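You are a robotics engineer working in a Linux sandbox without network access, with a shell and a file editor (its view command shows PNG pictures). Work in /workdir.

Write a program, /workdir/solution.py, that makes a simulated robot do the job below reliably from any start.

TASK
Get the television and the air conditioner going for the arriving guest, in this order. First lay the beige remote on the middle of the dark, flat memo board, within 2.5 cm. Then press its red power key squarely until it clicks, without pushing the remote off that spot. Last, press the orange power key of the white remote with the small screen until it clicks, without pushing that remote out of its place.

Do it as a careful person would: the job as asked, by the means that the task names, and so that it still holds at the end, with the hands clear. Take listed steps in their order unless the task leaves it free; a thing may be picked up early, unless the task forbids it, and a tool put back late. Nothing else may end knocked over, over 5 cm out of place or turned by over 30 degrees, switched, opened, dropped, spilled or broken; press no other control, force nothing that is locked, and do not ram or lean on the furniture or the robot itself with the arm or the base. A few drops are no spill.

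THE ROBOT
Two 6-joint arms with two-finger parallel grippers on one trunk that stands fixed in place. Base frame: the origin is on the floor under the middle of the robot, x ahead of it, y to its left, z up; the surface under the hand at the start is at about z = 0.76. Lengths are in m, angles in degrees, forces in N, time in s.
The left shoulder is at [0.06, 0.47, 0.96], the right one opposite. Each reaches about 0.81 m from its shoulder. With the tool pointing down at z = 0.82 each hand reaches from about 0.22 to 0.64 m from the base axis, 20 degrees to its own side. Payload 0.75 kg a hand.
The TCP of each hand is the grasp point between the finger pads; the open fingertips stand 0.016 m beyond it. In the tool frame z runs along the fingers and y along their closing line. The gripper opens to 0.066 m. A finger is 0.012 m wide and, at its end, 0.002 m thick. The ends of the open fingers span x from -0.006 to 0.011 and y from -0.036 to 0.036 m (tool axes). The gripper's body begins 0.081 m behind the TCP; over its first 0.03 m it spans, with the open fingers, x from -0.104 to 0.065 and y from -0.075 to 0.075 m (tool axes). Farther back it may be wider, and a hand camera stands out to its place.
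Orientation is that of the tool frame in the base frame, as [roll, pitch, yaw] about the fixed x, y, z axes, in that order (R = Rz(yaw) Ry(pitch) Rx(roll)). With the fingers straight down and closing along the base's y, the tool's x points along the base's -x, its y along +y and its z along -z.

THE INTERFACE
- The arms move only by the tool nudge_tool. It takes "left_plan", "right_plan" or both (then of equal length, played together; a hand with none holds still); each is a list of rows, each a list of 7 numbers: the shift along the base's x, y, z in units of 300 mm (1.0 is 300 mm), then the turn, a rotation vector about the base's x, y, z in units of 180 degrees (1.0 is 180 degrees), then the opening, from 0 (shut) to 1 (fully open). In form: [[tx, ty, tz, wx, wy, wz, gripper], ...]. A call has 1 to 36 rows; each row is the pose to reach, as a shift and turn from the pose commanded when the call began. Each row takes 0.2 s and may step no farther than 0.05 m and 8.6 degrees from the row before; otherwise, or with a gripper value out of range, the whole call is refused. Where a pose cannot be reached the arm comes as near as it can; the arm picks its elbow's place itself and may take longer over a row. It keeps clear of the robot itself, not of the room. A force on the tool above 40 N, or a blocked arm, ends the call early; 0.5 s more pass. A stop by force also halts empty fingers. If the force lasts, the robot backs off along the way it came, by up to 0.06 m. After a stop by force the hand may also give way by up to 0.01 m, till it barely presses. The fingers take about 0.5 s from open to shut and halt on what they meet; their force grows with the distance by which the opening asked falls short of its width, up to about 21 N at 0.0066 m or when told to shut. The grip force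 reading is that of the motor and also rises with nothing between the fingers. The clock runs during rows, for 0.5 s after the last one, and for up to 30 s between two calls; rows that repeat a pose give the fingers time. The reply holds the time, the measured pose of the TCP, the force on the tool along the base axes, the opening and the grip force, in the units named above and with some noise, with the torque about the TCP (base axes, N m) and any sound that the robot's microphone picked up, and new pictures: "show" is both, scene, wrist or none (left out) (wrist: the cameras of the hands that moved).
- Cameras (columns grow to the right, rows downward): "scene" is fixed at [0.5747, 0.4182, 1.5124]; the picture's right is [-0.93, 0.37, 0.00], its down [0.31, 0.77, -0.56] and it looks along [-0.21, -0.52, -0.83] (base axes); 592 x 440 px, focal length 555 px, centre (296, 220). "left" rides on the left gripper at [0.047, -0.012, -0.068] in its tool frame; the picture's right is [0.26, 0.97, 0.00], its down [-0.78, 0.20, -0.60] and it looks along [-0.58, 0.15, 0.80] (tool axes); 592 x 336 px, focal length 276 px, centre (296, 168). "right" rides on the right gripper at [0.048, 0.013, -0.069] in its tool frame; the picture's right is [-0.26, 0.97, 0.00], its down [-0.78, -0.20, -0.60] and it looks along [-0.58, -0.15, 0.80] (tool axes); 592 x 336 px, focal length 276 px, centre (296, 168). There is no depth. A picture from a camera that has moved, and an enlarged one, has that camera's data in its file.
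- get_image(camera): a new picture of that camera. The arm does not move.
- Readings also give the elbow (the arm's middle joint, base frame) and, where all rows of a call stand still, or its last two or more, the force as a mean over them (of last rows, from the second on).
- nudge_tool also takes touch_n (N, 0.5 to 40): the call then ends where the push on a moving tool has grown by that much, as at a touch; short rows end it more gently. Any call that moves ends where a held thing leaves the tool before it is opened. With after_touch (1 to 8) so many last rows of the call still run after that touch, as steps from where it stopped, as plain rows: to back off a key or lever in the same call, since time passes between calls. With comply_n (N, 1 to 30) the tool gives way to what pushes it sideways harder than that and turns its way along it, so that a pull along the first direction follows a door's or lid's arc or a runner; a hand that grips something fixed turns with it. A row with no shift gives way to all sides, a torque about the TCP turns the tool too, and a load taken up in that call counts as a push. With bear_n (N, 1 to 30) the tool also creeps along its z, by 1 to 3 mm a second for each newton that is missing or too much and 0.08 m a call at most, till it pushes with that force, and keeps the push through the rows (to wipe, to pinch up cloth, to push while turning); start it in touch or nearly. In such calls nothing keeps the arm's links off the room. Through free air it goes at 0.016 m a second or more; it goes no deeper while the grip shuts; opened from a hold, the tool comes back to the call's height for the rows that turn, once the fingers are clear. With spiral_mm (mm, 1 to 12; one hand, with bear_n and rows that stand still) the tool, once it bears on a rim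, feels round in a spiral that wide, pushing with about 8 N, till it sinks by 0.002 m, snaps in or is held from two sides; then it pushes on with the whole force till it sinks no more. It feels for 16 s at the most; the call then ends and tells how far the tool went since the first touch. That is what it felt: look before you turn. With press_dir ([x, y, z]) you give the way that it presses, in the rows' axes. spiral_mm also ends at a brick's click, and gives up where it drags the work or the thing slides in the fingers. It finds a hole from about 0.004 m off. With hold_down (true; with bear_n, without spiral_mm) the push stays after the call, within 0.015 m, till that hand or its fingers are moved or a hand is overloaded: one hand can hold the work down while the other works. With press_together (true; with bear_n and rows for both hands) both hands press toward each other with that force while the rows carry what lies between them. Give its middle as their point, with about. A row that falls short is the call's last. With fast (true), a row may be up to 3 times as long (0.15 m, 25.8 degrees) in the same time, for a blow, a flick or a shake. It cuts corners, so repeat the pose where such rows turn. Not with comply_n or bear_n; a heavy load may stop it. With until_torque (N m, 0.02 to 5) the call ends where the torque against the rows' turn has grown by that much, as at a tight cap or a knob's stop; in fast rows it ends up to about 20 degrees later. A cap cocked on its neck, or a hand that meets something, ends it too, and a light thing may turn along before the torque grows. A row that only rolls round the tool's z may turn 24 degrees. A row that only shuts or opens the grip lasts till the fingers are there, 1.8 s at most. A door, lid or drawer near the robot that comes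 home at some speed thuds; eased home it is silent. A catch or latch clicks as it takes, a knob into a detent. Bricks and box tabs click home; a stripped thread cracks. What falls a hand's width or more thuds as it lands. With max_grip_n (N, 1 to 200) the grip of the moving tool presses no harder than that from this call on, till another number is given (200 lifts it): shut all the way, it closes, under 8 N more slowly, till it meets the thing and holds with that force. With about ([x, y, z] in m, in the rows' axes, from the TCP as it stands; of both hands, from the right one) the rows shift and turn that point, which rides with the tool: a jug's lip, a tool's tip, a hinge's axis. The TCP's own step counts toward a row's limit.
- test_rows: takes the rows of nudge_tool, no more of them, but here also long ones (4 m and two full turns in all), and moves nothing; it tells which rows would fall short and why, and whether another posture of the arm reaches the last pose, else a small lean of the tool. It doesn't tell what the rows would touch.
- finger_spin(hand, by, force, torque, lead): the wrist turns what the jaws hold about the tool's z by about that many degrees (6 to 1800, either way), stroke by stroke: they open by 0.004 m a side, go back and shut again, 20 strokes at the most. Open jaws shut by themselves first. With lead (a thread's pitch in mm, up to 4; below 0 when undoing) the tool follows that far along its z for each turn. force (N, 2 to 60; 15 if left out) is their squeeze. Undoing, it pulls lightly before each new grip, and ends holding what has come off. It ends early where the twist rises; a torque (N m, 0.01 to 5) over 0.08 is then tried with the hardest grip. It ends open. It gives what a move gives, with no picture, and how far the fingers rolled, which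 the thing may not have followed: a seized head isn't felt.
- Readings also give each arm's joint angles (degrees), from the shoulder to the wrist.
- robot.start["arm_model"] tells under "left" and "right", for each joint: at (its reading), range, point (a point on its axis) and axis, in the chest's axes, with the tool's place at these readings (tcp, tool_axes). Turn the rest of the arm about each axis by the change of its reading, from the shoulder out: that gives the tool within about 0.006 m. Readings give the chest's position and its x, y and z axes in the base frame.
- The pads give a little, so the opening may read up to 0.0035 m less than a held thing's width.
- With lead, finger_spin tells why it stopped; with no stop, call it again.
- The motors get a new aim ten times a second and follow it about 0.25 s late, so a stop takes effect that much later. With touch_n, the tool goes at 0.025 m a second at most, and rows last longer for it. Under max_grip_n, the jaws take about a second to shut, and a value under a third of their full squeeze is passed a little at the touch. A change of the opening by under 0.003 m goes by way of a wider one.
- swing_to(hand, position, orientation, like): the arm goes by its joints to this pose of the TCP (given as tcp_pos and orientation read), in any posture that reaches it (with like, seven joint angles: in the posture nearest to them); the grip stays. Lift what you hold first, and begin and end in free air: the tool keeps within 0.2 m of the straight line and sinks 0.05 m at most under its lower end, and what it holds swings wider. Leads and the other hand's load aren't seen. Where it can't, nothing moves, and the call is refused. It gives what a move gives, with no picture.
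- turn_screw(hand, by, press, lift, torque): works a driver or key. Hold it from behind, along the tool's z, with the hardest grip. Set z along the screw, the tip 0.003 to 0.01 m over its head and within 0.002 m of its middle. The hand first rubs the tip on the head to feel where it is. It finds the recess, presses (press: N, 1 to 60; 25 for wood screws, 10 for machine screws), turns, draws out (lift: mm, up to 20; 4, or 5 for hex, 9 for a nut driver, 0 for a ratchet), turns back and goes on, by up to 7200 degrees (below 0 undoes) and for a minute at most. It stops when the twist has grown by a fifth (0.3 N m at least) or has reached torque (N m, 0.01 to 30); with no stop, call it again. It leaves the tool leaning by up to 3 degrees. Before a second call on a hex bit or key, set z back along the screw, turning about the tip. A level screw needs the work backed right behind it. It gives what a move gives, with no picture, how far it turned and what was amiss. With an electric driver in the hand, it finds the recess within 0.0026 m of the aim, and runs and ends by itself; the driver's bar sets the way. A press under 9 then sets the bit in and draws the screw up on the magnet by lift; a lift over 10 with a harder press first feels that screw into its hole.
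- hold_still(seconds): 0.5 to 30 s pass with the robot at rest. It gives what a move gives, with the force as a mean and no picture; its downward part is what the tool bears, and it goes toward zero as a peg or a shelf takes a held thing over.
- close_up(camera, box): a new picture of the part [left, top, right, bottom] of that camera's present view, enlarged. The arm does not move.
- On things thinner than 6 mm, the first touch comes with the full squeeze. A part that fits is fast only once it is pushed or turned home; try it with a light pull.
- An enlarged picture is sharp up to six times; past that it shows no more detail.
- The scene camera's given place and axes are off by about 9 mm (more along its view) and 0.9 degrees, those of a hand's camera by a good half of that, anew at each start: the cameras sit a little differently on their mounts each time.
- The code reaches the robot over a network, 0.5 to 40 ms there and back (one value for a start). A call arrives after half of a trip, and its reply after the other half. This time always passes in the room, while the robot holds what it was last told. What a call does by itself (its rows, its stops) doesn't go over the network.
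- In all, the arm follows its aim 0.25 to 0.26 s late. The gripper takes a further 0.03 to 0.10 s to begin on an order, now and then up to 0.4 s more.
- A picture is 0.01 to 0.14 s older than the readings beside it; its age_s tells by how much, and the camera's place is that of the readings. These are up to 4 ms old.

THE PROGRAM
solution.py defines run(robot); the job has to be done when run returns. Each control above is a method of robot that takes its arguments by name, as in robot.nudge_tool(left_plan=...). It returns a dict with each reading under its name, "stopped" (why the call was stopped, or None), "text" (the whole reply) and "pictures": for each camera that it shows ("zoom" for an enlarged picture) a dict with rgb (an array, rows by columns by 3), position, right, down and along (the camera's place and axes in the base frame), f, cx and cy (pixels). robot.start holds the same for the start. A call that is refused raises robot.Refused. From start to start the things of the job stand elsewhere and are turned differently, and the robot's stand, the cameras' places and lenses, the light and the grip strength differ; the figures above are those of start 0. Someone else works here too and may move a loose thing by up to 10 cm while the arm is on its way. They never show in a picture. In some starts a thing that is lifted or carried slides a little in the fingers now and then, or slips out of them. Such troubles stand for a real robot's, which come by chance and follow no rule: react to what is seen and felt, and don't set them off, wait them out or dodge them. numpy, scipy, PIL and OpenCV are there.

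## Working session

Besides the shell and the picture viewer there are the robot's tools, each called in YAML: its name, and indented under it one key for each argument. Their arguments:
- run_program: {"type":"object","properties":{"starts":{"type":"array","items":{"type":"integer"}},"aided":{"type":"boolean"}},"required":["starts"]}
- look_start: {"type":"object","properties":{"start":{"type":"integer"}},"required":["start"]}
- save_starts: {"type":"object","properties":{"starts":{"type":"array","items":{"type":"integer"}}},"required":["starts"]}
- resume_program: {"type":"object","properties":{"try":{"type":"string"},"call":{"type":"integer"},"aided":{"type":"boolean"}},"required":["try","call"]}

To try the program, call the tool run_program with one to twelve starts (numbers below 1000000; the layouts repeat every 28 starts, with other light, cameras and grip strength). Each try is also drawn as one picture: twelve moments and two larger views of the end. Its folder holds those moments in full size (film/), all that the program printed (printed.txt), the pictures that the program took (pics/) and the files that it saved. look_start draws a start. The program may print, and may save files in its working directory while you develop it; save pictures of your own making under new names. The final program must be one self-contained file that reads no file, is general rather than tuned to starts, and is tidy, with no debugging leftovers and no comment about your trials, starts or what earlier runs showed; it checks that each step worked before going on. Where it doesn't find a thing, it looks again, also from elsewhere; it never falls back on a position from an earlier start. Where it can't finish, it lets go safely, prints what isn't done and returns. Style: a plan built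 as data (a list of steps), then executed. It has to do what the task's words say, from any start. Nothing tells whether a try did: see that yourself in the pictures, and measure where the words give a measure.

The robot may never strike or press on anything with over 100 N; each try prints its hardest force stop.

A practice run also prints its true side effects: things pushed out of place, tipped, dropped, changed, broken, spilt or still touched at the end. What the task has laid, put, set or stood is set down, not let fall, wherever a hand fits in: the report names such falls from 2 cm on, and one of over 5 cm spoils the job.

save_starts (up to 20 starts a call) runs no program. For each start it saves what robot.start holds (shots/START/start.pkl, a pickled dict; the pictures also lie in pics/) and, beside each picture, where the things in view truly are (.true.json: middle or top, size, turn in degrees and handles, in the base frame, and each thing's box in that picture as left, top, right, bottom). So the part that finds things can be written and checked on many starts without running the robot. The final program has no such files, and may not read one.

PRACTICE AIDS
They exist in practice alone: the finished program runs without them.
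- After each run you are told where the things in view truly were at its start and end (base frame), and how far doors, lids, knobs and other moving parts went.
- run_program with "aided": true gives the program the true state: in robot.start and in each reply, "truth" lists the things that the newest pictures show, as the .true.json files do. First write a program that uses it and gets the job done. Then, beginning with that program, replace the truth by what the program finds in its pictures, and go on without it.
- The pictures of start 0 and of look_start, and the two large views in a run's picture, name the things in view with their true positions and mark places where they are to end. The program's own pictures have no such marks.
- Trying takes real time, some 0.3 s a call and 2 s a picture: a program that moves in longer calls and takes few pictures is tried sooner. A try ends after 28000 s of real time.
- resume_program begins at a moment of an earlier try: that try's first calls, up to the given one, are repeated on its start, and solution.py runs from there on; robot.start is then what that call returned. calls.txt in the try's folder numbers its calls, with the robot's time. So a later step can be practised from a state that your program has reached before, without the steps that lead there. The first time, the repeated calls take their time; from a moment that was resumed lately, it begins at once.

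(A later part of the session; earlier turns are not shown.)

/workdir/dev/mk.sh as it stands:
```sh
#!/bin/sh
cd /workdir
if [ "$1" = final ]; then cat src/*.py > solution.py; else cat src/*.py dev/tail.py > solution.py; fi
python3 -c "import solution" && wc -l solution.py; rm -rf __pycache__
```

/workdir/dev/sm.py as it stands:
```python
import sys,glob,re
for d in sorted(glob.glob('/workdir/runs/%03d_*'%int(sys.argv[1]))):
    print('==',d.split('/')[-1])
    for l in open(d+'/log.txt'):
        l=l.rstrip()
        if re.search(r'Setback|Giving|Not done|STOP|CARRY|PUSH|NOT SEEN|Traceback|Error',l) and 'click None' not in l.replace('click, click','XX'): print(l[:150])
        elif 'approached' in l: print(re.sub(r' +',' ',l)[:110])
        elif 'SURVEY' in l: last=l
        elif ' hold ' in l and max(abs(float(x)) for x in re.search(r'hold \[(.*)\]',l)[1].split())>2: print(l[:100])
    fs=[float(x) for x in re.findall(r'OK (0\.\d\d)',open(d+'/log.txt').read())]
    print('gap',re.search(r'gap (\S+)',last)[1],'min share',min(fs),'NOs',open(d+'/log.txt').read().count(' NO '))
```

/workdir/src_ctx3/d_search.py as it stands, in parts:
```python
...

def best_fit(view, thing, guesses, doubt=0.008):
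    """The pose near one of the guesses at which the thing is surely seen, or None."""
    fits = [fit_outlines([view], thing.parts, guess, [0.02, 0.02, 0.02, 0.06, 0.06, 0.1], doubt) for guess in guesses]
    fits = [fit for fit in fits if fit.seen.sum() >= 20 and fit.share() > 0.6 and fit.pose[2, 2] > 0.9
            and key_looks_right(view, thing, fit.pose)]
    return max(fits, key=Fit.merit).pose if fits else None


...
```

run_program:
  starts: [28,29,30,32,33,35]
  aided: true

```text
start 28: the program crashed; ended at 11 s after 4 calls; force stops 0; side effects: none; picture: runs/013_start28/film.png
truly, at the start (base frame, m): TV remote middle [0.542, -0.139, 0.768], turned 90.0 degrees; memo board middle [0.561, 0.012, 0.764], turned -174.0 degrees; air conditioner power key middle [0.513, 0.213, 0.778], slid to -0.0 (shut 0.0, open 0.002); air conditioner remote middle [0.483, 0.204, 0.769], turned 89.0 degrees; lid middle [0.35, 0.22, 0.931], turned 70.0 degrees; lid middle [0.345, 0.29, 0.931], turned 85.0 degrees; water bottle middle [0.35, 0.22, 0.847], turned 70.0 degrees; lid middle [0.35, 0.36, 0.931], turned 100.0 degrees; water bottle middle [0.345, 0.29, 0.847], turned 85.0 degrees; night light middle [0.315, 0.06, 0.835], turned 90.0 degrees; water bottle middle [0.35, 0.36, 0.847], turned 100.0 degrees; cooler key middle [0.475, 0.195, 0.778], slid to -0.0 (shut 0.0, open 0.002); warmer key middle [0.475, 0.214, 0.778], slid to -0.0 (shut 0.0, open 0.002); lid middle [0.345, 0.43, 0.931], turned 115.0 degrees; fan speed key middle [0.494, 0.194, 0.778], slid to -0.0 (shut 0.0, open 0.002); swing key middle [0.494, 0.213, 0.778], slid to -0.0 (shut 0.0, open 0.002)
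truly, at the end (base frame, m): TV remote middle [0.542, -0.139, 0.768], turned 90.0 degrees; memo board middle [0.561, 0.012, 0.764], turned -174.0 degrees; TV power key middle [0.605, -0.15, 0.776], slid to -0.0 (shut 0.0, open 0.002); air conditioner power key middle [0.513, 0.213, 0.778], slid to -0.0 (shut 0.0, open 0.002); air conditioner remote middle [0.483, 0.204, 0.769], turned 89.0 degrees; lid middle [0.345, 0.43, 0.931], turned 115.0 degrees; lid middle [0.35, 0.36, 0.931], turned 100.0 degrees; lid middle [0.355, 0.54, 0.867], turned 90.0 degrees; lid middle [0.345, 0.29, 0.931], turned 85.0 degrees; water bottle middle [0.345, 0.43, 0.847], turned 115.0 degrees; water bottle middle [0.35, 0.36, 0.847], turned 100.0 degrees; tea tin middle [0.355, 0.54, 0.816], turned 90.0 degrees; lid middle [0.35, 0.22, 0.931], turned 70.0 degrees; water bottle middle [0.345, 0.29, 0.847], turned 85.0 degrees; water bottle middle [0.35, 0.22, 0.847], turned 70.0 degrees; mug middle [0.42, 0.67, 0.807], turned 60.0 degrees
truly, parts that move: air conditioner power key slides from 0 (shut) to 2 (open) mm: -0 at the start, -0 to -0 on the way, -0 at the end; cooler key slides from 0 (shut) to 2 (open) mm: -0 at the start, -0 to -0 on the way, -0 at the end; warmer key slides from 0 (shut) to 2 (open) mm: -0 at the start, -0 to -0 on the way, -0 at the end; fan speed key slides from 0 (shut) to 2 (open) mm: -0 at the start, -0 to -0 on the way, -0 at the end; swing key slides from 0 (shut) to 2 (open) mm: -0 at the start, -0 to -0 on the way, -0 at the end; TV power key slides from 0 (shut) to 2 (open) mm: -0 at the start, -0 to -0 on the way, -0 at the end
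Traceback (most recent call last):
  File "solution.py", line 1532, in run
    try: _run(_R)
         ~~~~^^^^
  File "solution.py", line 1441, in run
    job.survey()
    ~~~~~~~~~~^^
  File "solution.py", line 1487, in new
    t = _tm.process_time(); r = old(*a, **k); after(r, _tm.process_time() - t, *a, **k); return r
                                ~~~^^^^^^^^^
  File "solution.py", line 1162, in survey
    self.scene_pose = view.pose = self.true_to_height(view)
                                  ~~~~~~~~~~~~~~~~~~~^^^^^^
  File "solution.py", line 1189, in true_to_height
    seen = find_thing(self.robot, "scene", view, thing)
  File "solution.py", line 515, in find_thing
    pose = best_fit(closer, thing, guesses, 0.005, thing.telling)
TypeError: best_fit() takes from 3 to 4 positional arguments but 5 were given

start 29: the program crashed; ended at 10 s after 4 calls; force stops 0; side effects: none; picture: runs/013_start29/film.png
truly, at the start (base frame, m): TV remote middle [0.627, -0.203, 0.768], turned 90.0 degrees; memo board middle [0.578, -0.064, 0.764], turned -66.0 degrees; TV power key middle [0.69, -0.214, 0.776], slid to -0.0 (shut 0.0, open 0.002); air conditioner power key middle [0.473, 0.075, 0.778], slid to -0.0 (shut 0.0, open 0.002); air conditioner remote middle [0.5, 0.09, 0.769], turned -78.0 degrees; lid middle [0.35, 0.12, 0.931], turned 70.0 degrees; lid middle [0.345, 0.19, 0.931], turned 85.0 degrees; water bottle middle [0.35, 0.12, 0.847], turned 70.0 degrees; lid middle [0.35, 0.26, 0.931], turned 100.0 degrees; water bottle middle [0.345, 0.19, 0.847], turned 85.0 degrees; night light middle [0.315, -0.04, 0.835], turned 90.0 degrees; water bottle middle [0.35, 0.26, 0.847], turned 100.0 degrees; sleep key middle [0.448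, 0.089, 0.778], slid to -0.0 (shut 0.0, open 0.002); display light key middle [0.452, 0.07, 0.778], slid to -0.0 (shut 0.0, open 0.002); mode key middle [0.469, 0.093, 0.778], slid to -0.0 (shut 0.0, open 0.002); lid middle [0.345, 0.33, 0.931], turned 115.0 degrees
truly, at the end (base frame, m): TV remote middle [0.627, -0.203, 0.768], turned 90.0 degrees; memo board middle [0.578, -0.064, 0.764], turned -66.0 degrees; TV power key middle [0.69, -0.214, 0.776], slid to -0.0 (shut 0.0, open 0.002); air conditioner power key middle [0.473, 0.075, 0.778], slid to -0.0 (shut 0.0, open 0.002); air conditioner remote middle [0.5, 0.09, 0.769], turned -78.0 degrees; lid middle [0.345, 0.33, 0.931], turned 115.0 degrees; lid middle [0.355, 0.44, 0.867], turned 90.0 degrees; lid middle [0.35, 0.26, 0.931], turned 100.0 degrees; tea tin middle [0.355, 0.44, 0.816], turned 90.0 degrees; water bottle middle [0.345, 0.33, 0.847], turned 115.0 degrees; lid middle [0.345, 0.19, 0.931], turned 85.0 degrees; water bottle middle [0.35, 0.26, 0.847], turned 100.0 degrees; mug middle [0.42, 0.57, 0.807], turned 60.0 degrees; water bottle middle [0.345, 0.19, 0.847], turned 85.0 degrees; lid middle [0.35, 0.12, 0.931], turned 70.0 degrees; wooden tray middle [0.46, -0.515, 0.791], turned 90.0 degrees
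truly, parts that move: TV power key slides from 0 (shut) to 2 (open) mm: -0 at the start, -0 to -0 on the way, -0 at the end; air conditioner power key slides from 0 (shut) to 2 (open) mm: -0 at the start, -0 to -0 on the way, -0 at the end; sleep key slides from 0 (shut) to 2 (open) mm: -0 at the start, -0 to -0 on the way, -0 at the end; display light key slides from 0 (shut) to 2 (open) mm: -0 at the start, -0 to -0 on the way, -0 at the end; mode key slides from 0 (shut) to 2 (open) mm: -0 at the start, -0 to -0 on the way, -0 at the end
Traceback (most recent call last):
  File "solution.py", line 1532, in run
    try: _run(_R)
         ~~~~^^^^
  File "solution.py", line 1441, in run
    job.survey()
    ~~~~~~~~~~^^
  File "solution.py", line 1487, in new
    t = _tm.process_time(); r = old(*a, **k); after(r, _tm.process_time() - t, *a, **k); return r
                                ~~~^^^^^^^^^
  File "solution.py", line 1162, in survey
    self.scene_pose = view.pose = self.true_to_height(view)
                                  ~~~~~~~~~~~~~~~~~~~^^^^^^
  File "solution.py", line 1189, in true_to_height
    seen = find_thing(self.robot, "scene", view, thing)
  File "solution.py", line 515, in find_thing
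    pose = best_fit(closer, thing, guesses, 0.005, thing.telling)
TypeError: best_fit() takes from 3 to 4 positional arguments but 5 were given

start 30: the program crashed; ended at 11 s after 4 calls; force stops 0; side effects: none; picture: runs/013_start30/film.png
truly, at the start (base frame, m): TV remote middle [0.614, -0.207, 0.768], turned 90.0 degrees; memo board middle [0.54, -0.062, 0.764], turned 112.0 degrees; TV power key middle [0.677, -0.218, 0.776], slid to -0.0 (shut 0.0, open 0.002); air conditioner power key middle [0.585, 0.075, 0.778], slid to -0.0 (shut 0.0, open 0.002); air conditioner remote middle [0.612, 0.091, 0.769], turned -76.0 degrees; lid middle [0.35, 0.17, 0.931], turned 70.0 degrees; lid middle [0.345, 0.24, 0.931], turned 85.0 degrees; night light middle [0.315, 0.01, 0.835], turned 90.0 degrees; water bottle middle [0.35, 0.17, 0.847], turned 70.0 degrees; lid middle [0.35, 0.31, 0.931], turned 100.0 degrees; water bottle middle [0.345, 0.24, 0.847], turned 85.0 degrees; water bottle middle [0.35, 0.31, 0.847], turned 100.0 degrees; sleep key middle [0.56, 0.088, 0.778], slid to -0.0 (shut 0.0, open 0.002); display light key middle [0.565, 0.069, 0.778], slid to -0.0 (shut 0.0, open 0.002); mode key middle [0.581, 0.093, 0.778], slid to -0.0 (shut 0.0, open 0.002); fan speed key middle [0.599, 0.098, 0.778], slid to -0.0 (shut 0.0, open 0.002)
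truly, at the end (base frame, m): TV remote middle [0.614, -0.207, 0.768], turned 90.0 degrees; memo board middle [0.54, -0.062, 0.764], turned 112.0 degrees; TV power key middle [0.677, -0.218, 0.776], slid to -0.0 (shut 0.0, open 0.002); air conditioner power key middle [0.585, 0.075, 0.778], slid to -0.0 (shut 0.0, open 0.002); air conditioner remote middle [0.612, 0.091, 0.769], turned -76.0 degrees; lid middle [0.35, 0.31, 0.931], turned 100.0 degrees; water bottle middle [0.345, 0.38, 0.847], turned 115.0 degrees; lid middle [0.345, 0.24, 0.931], turned 85.0 degrees; water bottle middle [0.35, 0.31, 0.847], turned 100.0 degrees; lid middle [0.35, 0.17, 0.931], turned 70.0 degrees; water bottle middle [0.345, 0.24, 0.847], turned 85.0 degrees; wooden tray middle [0.46, -0.465, 0.791], turned 90.0 degrees; water bottle middle [0.35, 0.17, 0.847], turned 70.0 degrees
truly, parts that move: TV power key slides from 0 (shut) to 2 (open) mm: -0 at the start, -0 to -0 on the way, -0 at the end; air conditioner power key slides from 0 (shut) to 2 (open) mm: -0 at the start, -0 to -0 on the way, -0 at the end; sleep key slides from 0 (shut) to 2 (open) mm: -0 at the start, -0 to -0 on the way, -0 at the end; display light key slides from 0 (shut) to 2 (open) mm: -0 at the start, -0 to -0 on the way, -0 at the end; mode key slides from 0 (shut) to 2 (open) mm: -0 at the start, -0 to -0 on the way, -0 at the end; fan speed key slides from 0 (shut) to 2 (open) mm: -0 at the start, -0 to -0 on the way, -0 at the end
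Traceback (most recent call last):
  File "solution.py", line 1532, in run
    try: _run(_R)
         ~~~~^^^^
  File "solution.py", line 1441, in run
    job.survey()
    ~~~~~~~~~~^^
  File "solution.py", line 1487, in new
    t = _tm.process_time(); r = old(*a, **k); after(r, _tm.process_time() - t, *a, **k); return r
                                ~~~^^^^^^^^^
  File "solution.py", line 1162, in survey
    self.scene_pose = view.pose = self.true_to_height(view)
                                  ~~~~~~~~~~~~~~~~~~~^^^^^^
  File "solution.py", line 1189, in true_to_height
    seen = find_thing(self.robot, "scene", view, thing)
  File "solution.py", line 515, in find_thing
    pose = best_fit(closer, thing, guesses, 0.005, thing.telling)
TypeError: best_fit() takes from 3 to 4 positional arguments but 5 were given

start 32: the program crashed; ended at 11 s after 4 calls; force stops 0; side effects: none; picture: runs/013_start32/film.png
truly, at the start (base frame, m): TV remote middle [0.595, -0.106, 0.768], turned 90.0 degrees; memo board middle [0.462, 0.011, 0.764], turned -111.0 degrees; air conditioner power key middle [0.563, 0.174, 0.778], slid to -0.0 (shut 0.0, open 0.002); air conditioner remote middle [0.532, 0.168, 0.769], turned 84.0 degrees; lid middle [0.35, 0.22, 0.931], turned 70.0 degrees; lid middle [0.345, 0.29, 0.931], turned 85.0 degrees; water bottle middle [0.35, 0.22, 0.847], turned 70.0 degrees; lid middle [0.35, 0.36, 0.931], turned 100.0 degrees; water bottle middle [0.345, 0.29, 0.847], turned 85.0 degrees; night light middle [0.315, 0.06, 0.835], turned 90.0 degrees; water bottle middle [0.35, 0.36, 0.847], turned 100.0 degrees; lid middle [0.345, 0.43, 0.931], turned 115.0 degrees; cooler key middle [0.523, 0.159, 0.778], slid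 to -0.0 (shut 0.0, open 0.002); warmer key middle [0.525, 0.178, 0.778], slid to -0.0 (shut 0.0, open 0.002); fan speed key middle [0.542, 0.157, 0.778], slid to -0.0 (shut 0.0, open 0.002); swing key middle [0.544, 0.176, 0.778], slid to -0.0 (shut 0.0, open 0.002)
truly, at the end (base frame, m): TV remote middle [0.595, -0.106, 0.768], turned 90.0 degrees; memo board middle [0.462, 0.011, 0.764], turned -111.0 degrees; air conditioner power key middle [0.563, 0.174, 0.778], slid to -0.0 (shut 0.0, open 0.002); air conditioner remote middle [0.532, 0.168, 0.769], turned 84.0 degrees; lid middle [0.345, 0.43, 0.931], turned 115.0 degrees; lid middle [0.35, 0.36, 0.931], turned 100.0 degrees; lid middle [0.345, 0.29, 0.931], turned 85.0 degrees; lid middle [0.355, 0.54, 0.867], turned 90.0 degrees; water bottle middle [0.345, 0.43, 0.847], turned 115.0 degrees; water bottle middle [0.35, 0.36, 0.847], turned 100.0 degrees; lid middle [0.35, 0.22, 0.931], turned 70.0 degrees; tea tin middle [0.355, 0.54, 0.816], turned 90.0 degrees; water bottle middle [0.345, 0.29, 0.847], turned 85.0 degrees; water bottle middle [0.35, 0.22, 0.847], turned 70.0 degrees; mug middle [0.42, 0.67, 0.807], turned 60.0 degrees; wooden tray middle [0.46, -0.415, 0.791], turned 90.0 degrees
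truly, parts that move: air conditioner power key slides from 0 (shut) to 2 (open) mm: -0 at the start, -0 to -0 on the way, -0 at the end; cooler key slides from 0 (shut) to 2 (open) mm: -0 at the start, -0 to -0 on the way, -0 at the end; warmer key slides from 0 (shut) to 2 (open) mm: -0 at the start, -0 to -0 on the way, -0 at the end; fan speed key slides from 0 (shut) to 2 (open) mm: -0 at the start, -0 to -0 on the way, -0 at the end; swing key slides from 0 (shut) to 2 (open) mm: -0 at the start, -0 to -0 on the way, -0 at the end
Traceback (most recent call last):
  File "solution.py", line 1532, in run
    try: _run(_R)
         ~~~~^^^^
  File "solution.py", line 1441, in run
    job.survey()
    ~~~~~~~~~~^^
  File "solution.py", line 1487, in new
    t = _tm.process_time(); r = old(*a, **k); after(r, _tm.process_time() - t, *a, **k); return r
                                ~~~^^^^^^^^^
  File "solution.py", line 1162, in survey
    self.scene_pose = view.pose = self.true_to_height(view)
                                  ~~~~~~~~~~~~~~~~~~~^^^^^^
  File "solution.py", line 1189, in true_to_height
    seen = find_thing(self.robot, "scene", view, thing)
  File "solution.py", line 515, in find_thing
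    pose = best_fit(closer, thing, guesses, 0.005, thing.telling)
TypeError: best_fit() takes from 3 to 4 positional arguments but 5 were given

start 33: the program crashed; ended at 12 s after 4 calls; force stops 0; side effects: none; picture: runs/013_start33/film.png
truly, at the start (base frame, m): TV remote middle [0.6, -0.193, 0.768], turned 90.0 degrees; memo board middle [0.516, -0.063, 0.764], turned 114.0 degrees; air conditioner power key middle [0.53, 0.083, 0.778], slid to -0.0 (shut 0.0, open 0.002); air conditioner remote middle [0.499, 0.076, 0.769], turned 85.0 degrees; lid middle [0.4, 0.17, 0.931], turned 70.0 degrees; night light middle [0.365, 0.01, 0.835], turned 90.0 degrees; water bottle middle [0.4, 0.17, 0.847], turned 70.0 degrees; lid middle [0.395, 0.24, 0.931], turned 85.0 degrees; TV remote key 0 middle [0.564, -0.193, 0.776], slid to -0.0 (shut 0.0, open 0.002); water bottle middle [0.395, 0.24, 0.847], turned 85.0 degrees; cooler key middle [0.49, 0.067, 0.778], slid to -0.0 (shut 0.0, open 0.002); warmer key middle [0.492, 0.086, 0.778], slid to -0.0 (shut 0.0, open 0.002); TV remote key 8 middle [0.581, -0.193, 0.776], slid to -0.0 (shut 0.0, open 0.002); TV remote key 7 middle [0.581, -0.182, 0.776], slid to -0.0 (shut 0.0, open 0.002); fan speed key middle [0.509, 0.066, 0.778], slid to -0.0 (shut 0.0, open 0.002); TV remote key 6 middle [0.598, -0.205, 0.776], slid to -0.0 (shut 0.0, open 0.002)
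truly, at the end (base frame, m): TV remote middle [0.6, -0.193, 0.768], turned 90.0 degrees; memo board middle [0.516, -0.063, 0.764], turned 114.0 degrees; air conditioner power key middle [0.53, 0.083, 0.778], slid to -0.0 (shut 0.0, open 0.002); air conditioner remote middle [0.499, 0.076, 0.769], turned 85.0 degrees; lid middle [0.395, 0.38, 0.931], turned 115.0 degrees; lid middle [0.4, 0.31, 0.931], turned 100.0 degrees; lid middle [0.405, 0.49, 0.867], turned 90.0 degrees; water bottle middle [0.395, 0.38, 0.847], turned 115.0 degrees; lid middle [0.395, 0.24, 0.931], turned 85.0 degrees; tea tin middle [0.405, 0.49, 0.816], turned 90.0 degrees; water bottle middle [0.4, 0.31, 0.847], turned 100.0 degrees; lid middle [0.4, 0.17, 0.931], turned 70.0 degrees; water bottle middle [0.395, 0.24, 0.847], turned 85.0 degrees; water bottle middle [0.4, 0.17, 0.847], turned 70.0 degrees
truly, parts that move: air conditioner power key slides from 0 (shut) to 2 (open) mm: -0 at the start, -0 to -0 on the way, -0 at the end; TV remote key 0 slides from 0 (shut) to 2 (open) mm: -0 at the start, -0 to -0 on the way, -0 at the end; cooler key slides from 0 (shut) to 2 (open) mm: -0 at the start, -0 to -0 on the way, -0 at the end; warmer key slides from 0 (shut) to 2 (open) mm: -0 at the start, -0 to -0 on the way, -0 at the end; TV remote key 8 slides from 0 (shut) to 2 (open) mm: -0 at the start, -0 to -0 on the way, -0 at the end; TV remote key 7 slides from 0 (shut) to 2 (open) mm: -0 at the start, -0 to -0 on the way, -0 at the end; fan speed key slides from 0 (shut) to 2 (open) mm: -0 at the start, -0 to -0 on the way, -0 at the end; TV remote key 6 slides from 0 (shut) to 2 (open) mm: -0 at the start, -0 to -0 on the way, -0 at the end
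Traceback (most recent call last):
  File "solution.py", line 1532, in run
    try: _run(_R)
         ~~~~^^^^
  File "solution.py", line 1441, in run
    job.survey()
    ~~~~~~~~~~^^
  File "solution.py", line 1487, in new
    t = _tm.process_time(); r = old(*a, **k); after(r, _tm.process_time() - t, *a, **k); return r
                                ~~~^^^^^^^^^
  File "solution.py", line 1162, in survey
    self.scene_pose = view.pose = self.true_to_height(view)
                                  ~~~~~~~~~~~~~~~~~~~^^^^^^
  File "solution.py", line 1189, in true_to_height
    seen = find_thing(self.robot, "scene", view, thing)
  File "solution.py", line 515, in find_thing
    pose = best_fit(closer, thing, guesses, 0.005, thing.telling)
TypeError: best_fit() takes from 3 to 4 positional arguments but 5 were given

start 35: the program crashed; ended at 12 s after 4 calls; force stops 0; side effects: none; picture: runs/013_start35/film.png
truly, at the start (base frame, m): TV remote middle [0.606, -0.095, 0.768], turned 90.0 degrees; memo board middle [0.466, 0.052, 0.764], turned 16.0 degrees; TV power key middle [0.669, -0.106, 0.776], slid to -0.0 (shut 0.0, open 0.002); air conditioner power key middle [0.573, 0.207, 0.778], slid to -0.0 (shut 0.0, open 0.002); air conditioner remote middle [0.542, 0.205, 0.769], turned 76.0 degrees; lid middle [0.4, 0.27, 0.931], turned 70.0 degrees; night light middle [0.365, 0.11, 0.835], turned 90.0 degrees; lid middle [0.395, 0.34, 0.931], turned 85.0 degrees; water bottle middle [0.4, 0.27, 0.847], turned 70.0 degrees; water bottle middle [0.395, 0.34, 0.847], turned 85.0 degrees; lid middle [0.4, 0.41, 0.931], turned 100.0 degrees; wooden tray middle [0.51, -0.365, 0.791], turned 90.0 degrees; TV remote key 7 middle [0.587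, -0.084, 0.776], slid to -0.0 (shut 0.0, open 0.002); cooler key middle [0.532, 0.198, 0.778], slid to -0.0 (shut 0.0, open 0.002); TV remote key 4 middle [0.604, -0.084, 0.776], slid to -0.0 (shut 0.0, open 0.002); warmer key middle [0.536, 0.216, 0.778], slid to -0.0 (shut 0.0, open 0.002)
truly, at the end (base frame, m): TV remote middle [0.606, -0.095, 0.768], turned 90.0 degrees; memo board middle [0.466, 0.052, 0.764], turned 16.0 degrees; TV power key middle [0.669, -0.106, 0.776], slid to -0.0 (shut 0.0, open 0.002); air conditioner power key middle [0.573, 0.207, 0.778], slid to -0.0 (shut 0.0, open 0.002); air conditioner remote middle [0.542, 0.205, 0.769], turned 76.0 degrees; lid middle [0.4, 0.41, 0.931], turned 100.0 degrees; lid middle [0.395, 0.34, 0.931], turned 85.0 degrees; lid middle [0.4, 0.27, 0.931], turned 70.0 degrees; water bottle middle [0.395, 0.48, 0.847], turned 115.0 degrees; water bottle middle [0.4, 0.41, 0.847], turned 100.0 degrees; water bottle middle [0.395, 0.34, 0.847], turned 85.0 degrees; tea tin middle [0.405, 0.59, 0.816], turned 90.0 degrees; water bottle middle [0.4, 0.27, 0.847], turned 70.0 degrees
truly, parts that move: TV power key slides from 0 (shut) to 2 (open) mm: -0 at the start, -0 to -0 on the way, -0 at the end; air conditioner power key slides from 0 (shut) to 2 (open) mm: -0 at the start, -0 to -0 on the way, -0 at the end; TV remote key 7 slides from 0 (shut) to 2 (open) mm: -0 at the start, -0 to -0 on the way, -0 at the end; cooler key slides from 0 (shut) to 2 (open) mm: -0 at the start, -0 to -0 on the way, -0 at the end; TV remote key 4 slides from 0 (shut) to 2 (open) mm: -0 at the start, -0 to -0 on the way, -0 at the end; warmer key slides from 0 (shut) to 2 (open) mm: -0 at the start, -0 to -0 on the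 way, -0 at the end; fan speed key slides from 0 (shut) to 2 (open) mm: -0 at the start, -0 to -0 on the way, -0 at the end; swing key slides from 0 (shut) to 2 (open) mm: -0 at the start, -0 to -0 on the way, -0 at the end
Traceback (most recent call last):
  File "solution.py", line 1532, in run
    try: _run(_R)
         ~~~~^^^^
  File "solution.py", line 1441, in run
    job.survey()
    ~~~~~~~~~~^^
  File "solution.py", line 1487, in new
    t = _tm.process_time(); r = old(*a, **k); after(r, _tm.process_time() - t, *a, **k); return r
                                ~~~^^^^^^^^^
  File "solution.py", line 1162, in survey
    self.scene_pose = view.pose = self.true_to_height(view)
                                  ~~~~~~~~~~~~~~~~~~~^^^^^^
  File "solution.py", line 1189, in true_to_height
    seen = find_thing(self.robot, "scene", view, thing)
  File "solution.py", line 515, in find_thing
    pose = best_fit(closer, thing, guesses, 0.005, thing.telling)
TypeError: best_fit() takes from 3 to 4 positional arguments but 5 were given
```

```bash
cd /workdir && sed -i 's/^def best_fit(view, thing, guesses, doubt=0.008):/def best_fit(view, thing, guesses, doubt=0.008, least=20):/; s/try: r = _bf(view, thing, guesses, doubt)/try: r = _bf(view, thing, guesses, doubt, least)/' dev/tail.py && dev/mk.sh && python3 -m pyflakes solution.py 2>&1 | head; grep -n "_bf" dev/tail.py
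```

```text
1535 solution.py
python3.13: No module named pyflakes
43:_bf = best_fit
49:    try: r = _bf(view, thing, guesses, doubt, least)
```

run_program:
  starts: [28]
  aided: true

```text
start 28: the program ran to its end; ended at 400 s after 215 calls; force stops 0; side effects: none; picture: runs/014_start28/film.png
truly, at the start (base frame, m): TV remote middle [0.542, -0.139, 0.768], turned 90.0 degrees; memo board middle [0.561, 0.012, 0.764], turned -174.0 degrees; air conditioner power key middle [0.513, 0.213, 0.778], slid to -0.0 (shut 0.0, open 0.002); air conditioner remote middle [0.483, 0.204, 0.769], turned 89.0 degrees; lid middle [0.35, 0.22, 0.931], turned 70.0 degrees; lid middle [0.345, 0.29, 0.931], turned 85.0 degrees; water bottle middle [0.35, 0.22, 0.847], turned 70.0 degrees; lid middle [0.35, 0.36, 0.931], turned 100.0 degrees; water bottle middle [0.345, 0.29, 0.847], turned 85.0 degrees; night light middle [0.315, 0.06, 0.835], turned 90.0 degrees; water bottle middle [0.35, 0.36, 0.847], turned 100.0 degrees; cooler key middle [0.475, 0.195, 0.778], slid to -0.0 (shut 0.0, open 0.002); warmer key middle [0.475, 0.214, 0.778], slid to -0.0 (shut 0.0, open 0.002); lid middle [0.345, 0.43, 0.931], turned 115.0 degrees; fan speed key middle [0.494, 0.194, 0.778], slid to -0.0 (shut 0.0, open 0.002); swing key middle [0.494, 0.213, 0.778], slid to -0.0 (shut 0.0, open 0.002)
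truly, at the end (base frame, m): TV remote middle [0.557, 0.013, 0.775], turned -146.0 degrees; memo board middle [0.561, 0.012, 0.764], turned -174.0 degrees; TV power key middle [0.531, 0.071, 0.784], slid to -0.0 (shut 0.0, open 0.002); air conditioner power key middle [0.512, 0.213, 0.778], slid to -0.0 (shut 0.0, open 0.002); air conditioner remote middle [0.482, 0.204, 0.769], turned 89.0 degrees; lid middle [0.345, 0.43, 0.931], turned 115.0 degrees; lid middle [0.35, 0.36, 0.931], turned 100.0 degrees; lid middle [0.345, 0.29, 0.931], turned 85.0 degrees; lid middle [0.355, 0.54, 0.867], turned 90.0 degrees; water bottle middle [0.345, 0.43, 0.847], turned 115.0 degrees; water bottle middle [0.35, 0.36, 0.847], turned 100.0 degrees; lid middle [0.35, 0.22, 0.931], turned 70.0 degrees; tea tin middle [0.355, 0.54, 0.816], turned 90.0 degrees; water bottle middle [0.345, 0.29, 0.847], turned 85.0 degrees; water bottle middle [0.35, 0.22, 0.847], turned 70.0 degrees; mug middle [0.42, 0.67, 0.807], turned 60.0 degrees
truly, parts that move: air conditioner power key slides from 0 (shut) to 2 (open) mm: -0 at the start, -0 to 1.5 on the way, -0 at the end; cooler key slides from 0 (shut) to 2 (open) mm: -0 at the start, -0 to -0 on the way, -0 at the end; warmer key slides from 0 (shut) to 2 (open) mm: -0 at the start, -0 to -0 on the way, -0 at the end; fan speed key slides from 0 (shut) to 2 (open) mm: -0 at the start, -0 to -0 on the way, -0 at the end; swing key slides from 0 (shut) to 2 (open) mm: -0 at the start, -0 to -0 on the way, -0 at the end; TV power key slides from 0 (shut) to 2 (open) mm: -0 at the start, -0 to 1.5 on the way, -0 at the end; TV remote key 1 slides from 0 (shut) to 2 (open) mm: -0 at the start, -0 to -0 on the way, -0 at the end; volume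 down key slides from 0 (shut) to 2 (open) mm: -0 at the start, -0 to -0 on the way, -0 at the end
Setback: the left arm was stopped: stopped in row 4 (left hand): the held thing left the tool; the commanded pose is now the measured one
Setback: the left arm was stopped: stopped in row 12 (left hand): the held thing left the tool; the commanded pose is now the measured one
Done: the beige remote lies on the memo board and both power keys have clicked.
```

```bash
cd /workdir && python3 dev/sm.py 14; grep -n -B14 -A14 "HEARD/STOP.*left the tool" runs/014_start28/log.txt | cut -c1-230; grep SURVEY runs/014_start28/log.txt | cut -c1-200
```

```text
== 014_start28
[21 48] CARRY 4s right cost 31 along 0 lean 10 roll 0 -> [440. -40.] yaw 80 lift 26 last False
[29 77] approached right beige remote slant 10 joints [37.5 64.4 42.7 -9.8 65.9 37.4]
[45 93]   hold [ 0.6 -0.2  3.3  0.6  1.1  0. ] 0.0371
[64 122] CARRY 4s left cost 14 along 10 lean 30 roll 0 -> [576.4  21.6] yaw 136 lift 26 last True
[73 152] approached left beige remote slant 30 joints [-46.2 64.1 47.3 -30.8 53.6 67.5]
[89 171]    HEARD/STOP None stopped in row 4 (left hand): the held thing left the tool; the commanded pose is now the measured one
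[91 174] >> Setback: the left arm was stopped: stopped in row 4 (left hand): the held thing left the tool; the commanded pose is now the measured one
[97 182] CARRY 4s left cost 17 along 30 lean 30 roll 0 -> [576.4  21.6] yaw 126 lift 26 last True
[105 211] approached left beige remote slant 30 joints [-42.3 66.2 43.5 -33. 60.9 77.2]
[123 237]    HEARD/STOP None stopped in row 12 (left hand): the held thing left the tool; the commanded pose is now the measured one
[125 240] >> Setback: the left arm was stopped: stopped in row 12 (left hand): the held thing left the tool; the commanded pose is now the measured on
[140 273] approached left beige remote slant 18 joints [-38.9 61.5 45.8 -4.3 54.7 6.4]
[167 318] approached left white remote slant 10 joints [-28.1 48. 70.8 -3.7 50.9 2.7]
[179 330]    HEARD/STOP click, click None
[194 364] approached left white remote slant 10 joints [-28.1 47.9 70.9 -3.8 51.6 2.9]
gap 3.7 min share 0.81 NOs 0
90-[76 154]   anchor left [-0.2  0.1 -0.1  0.1  0.  -0. ] shift [13.8  7.  -1.3] bias [ 0.7 -1.7 -1.6]
91-[77 156]   bear 0.9 [444.1 -29.  805.6] F [-3.3  3.7  4.9]
92-[78 157]   bear 8.1 [442.  -27.6 797.5] F [-6.8  7.1  2.5]
93-[79 158]   bear 3.0 [441.5 -27.9 794.5] F [-18.6  19.9   3.8]
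94-[80 159]   bear 0.2 [441.8 -28.2 794.3] F [ 1.2 -0.3  4.5]
95-[81 160]   bear 2.6 [442.3 -27.7 791.7] F [ 5.2 -4.   3.7]
96-[82 161]   bear 7.6 [440.7 -26.  784.1] F [-8.9 10.3  3.9]
97-[83 162]   bear 0.3 [440.5 -26.1 783.8] F [-1.2 -0.7  4.4]
98-[84 164]   bear 0.4 [440.2 -26.1 783.4] F [ 4.3 -4.7  5.6]
99-[85 165]   bear 1.9 [440.  -25.6 781.5] F [ 5.1 -5.7  5.5]
100-[86 167]   jaws left 0 0.0371
101-[87 167]     fit beige remote OK 0.88/408
102-[87 167]   hold [-0.  -0.5 -0.2  0.1 -0.  -0.4] 0.0371
103-[88 168]   rise [441.9 -27.2 792.1]
104:[89 171]    HEARD/STOP None stopped in row 4 (left hand): the held thing left the tool; the commanded pose is now the measured one
105-[90 172]   rise [447.5 -29.2 848.3]
106-[91 174]   jaws left 0.06 0.0597
107-[91 174] >> Setback: the left arm was stopped: stopped in row 4 (left hand): the held thing left the tool; the commanded pose is now the measured one
108-[93 182]   travel left err [ 2.  -3.4 18.   1.1 -2.4 -0.1] F [ 6.6 -2.3  7.6]
109-[95 182]     fit beige remote OK 0.87/428
110-[96 182]     fit white remote OK 0.88/593
111-[97 182]     fit memo board OK 0.99/136
112-[97 182] SURVEY 13s  beige [445.7 -36.  760. ] 73 (err [16.7  9. ]) memo  [576.4  21.6 760. ] 96 (err [15.4  9.6]) white [494.9 215.6 760. ] 179 (err [11.9 11.6]) gap 142.8 6
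113-[97 182] >> Next: lay the beige remote on the middle of the memo board
114-[97 182] CARRY 4s left cost 17 along 30 lean 30 roll 0 -> [576.4  21.6] yaw 126 lift 26 last True
115-[97 182]   jaws left 0.06 0.0597
116-[100 207]   travel left err [-0.   0.5  1.3 -0.4 -0.4 -0.1] F [-9.9  9.7  3.2]
117-[101 207]     fit beige remote OK 1.00/245
118-[101 207]   anchor left [-0.5 -0.2  0.9 -0.2 -0.2 -0.3] shift [14.4  7.  -2.1] bias [ 0.8 -1.5 -1.4]
--
132-[110 216]   bear 5.9 [458.1  -3.9 799.7] F [-20.3  18.8   2.7]
133-[111 217]   bear 1.6 [458.4  -4.  798.1] F [-8.3  5.9  4.4]
134-[112 218]   bear 3.3 [458.   -3.2 794.8] F [-6.5  5.8  3.3]
135-[113 219]   bear 6.9 [456.2  -1.1 787.9] F [-13.8  12.7   2.9]
136-[114 220]   bear 1.6 [456.2  -0.9 786.3] F [ 7.2 -6.4  3.1]
137-[115 221]   bear 1.7 [455.7  -0.7 784.6] F [-1.4  0.9  4. ]
138-[116 223]   bear 2.0 [454.9  -0.3 782.6] F [-1.3  2.4  4.6]
139-[117 224]   jaws left 0 0.0368
140-[118 224]     fit beige remote OK 0.81/370
141-[118 224]   hold [-1.1 -1.7  0.3 -0.2 -0.6 -1. ] 0.0368
142-[119 226]   rise [456.9  -2.8 793. ]
143-[120 228]   glide err [ 2.5  0.6  1.7 -0.1 -0.2  0.5] F [ 20.6 -20.   -7.6]
144-[121 228]     fit beige remote OK 0.82/370
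145-[121 228]   hold [-0. -0. -0. -0.  0.  0.] 0.0368
146:[123 237]    HEARD/STOP None stopped in row 12 (left hand): the held thing left the tool; the commanded pose is now the measured one
147-[124 238]   rise [556.4  46.7 825.2]
148-[125 240]   jaws left 0.06 0.0601
149-[125 240] >> Setback: the left arm was stopped: stopped in row 12 (left hand): the held thing left the tool; the commanded pose is now the measured one
150-[126 242]   rise [561.1  42.9 854.1]
151-[127 244]   glide err [ 2.6 -1.   0.5 -0.2 -0.1  0.2] F [ 14.3 -13.2  -2.3]
152-[128 249]   travel left err [-1.2 -4.5 13.1  0.3 -2.2 -0.4] F [ 8.  -2.1  7.7]
153-[130 249]     fit beige remote OK 0.99/423
154-[131 249]     fit white remote OK 0.88/593
155-[132 249]     fit memo board OK 0.99/126
156-[132 249] SURVEY 12s  beige [572.6  21.8 768. ] 124 (err [15.6  8.8]) memo  [576.4  21.6 760. ] 96 (err [15.4  9.6]) white [494.9 215.6 760. ] 179 (err [11.9 11.6]) gap 3.8 6
157-[132 249] >> Next: press the red power key of the beige remote
158-[133 263]   jaws left 0 0.0
159-[135 270]   travel left err [-1.1 -1.2  0.6  0.  -0.6 -0.1] F [-17.5  15.7  -1.5]
160-[136 270]     fit beige remote OK 1.00/270
[7 8] SURVEY 15s  beige [ 560.  -130.4  760. ] 0 (err [18.   8.6]) memo  [576.4  21.6 760. ] 96 (err [15.4  9.6]) white [494.9 215.6 760. ] 179 (err [11.9 11.6]) gap 152.9 6
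[21 48] SURVEY 12s  beige [ 559.9 -130.4  760. ] 0 (err [17.9  8.6]) memo  [576.4  21.6 760. ] 96 (err [15.4  9.6]) white [494.9 215.6 760. ] 179 (err [11.9 11.6]) gap 152.9 6
[64 122] SURVEY 12s  beige [437.6 -39.1 760. ] 80 (err [16.6  8.9]) memo  [576.4  21.6 760. ] 96 (err [15.4  9.6]) white [494.9 215.6 760. ] 179 (err [11.9 11.6]) gap 151.5 6
[97 182] SURVEY 13s  beige [445.7 -36.  760. ] 73 (err [16.7  9. ]) memo  [576.4  21.6 760. ] 96 (err [15.4  9.6]) white [494.9 215.6 760. ] 179 (err [11.9 11.6]) gap 142.8 6
[132 249] SURVEY 12s  beige [572.6  21.8 768. ] 124 (err [15.6  8.8]) memo  [576.4  21.6 760. ] 96 (err [15.4  9.6]) white [494.9 215.6 760. ] 179 (err [11.9 11.6]) gap 3.8 6
[160 296] SURVEY 12s  beige [572.7  21.8 768. ] 124 (err [15.7  8.8]) memo  [576.4  21.6 760. ] 96 (err [15.4  9.6]) white [494.9 215.7 760. ] 179 (err [11.9 11.7]) gap 3.7 6
[187 340] SURVEY 13s  beige [572.7  21.8 768. ] 124 (err [15.7  8.8]) memo  [576.4  21.6 760. ] 96 (err [15.4  9.6]) white [494.2 215.4 760. ] 179 (err [12.2 11.4]) gap 3.7 6
[215 388] SURVEY 12s  beige [572.7  21.8 768. ] 124 (err [15.7  8.8]) memo  [576.4  21.6 760. ] 96 (err [15.4  9.6]) white [493.8 215.8 760. ] 179 (err [11.8 11.8]) gap 3.7 6
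```

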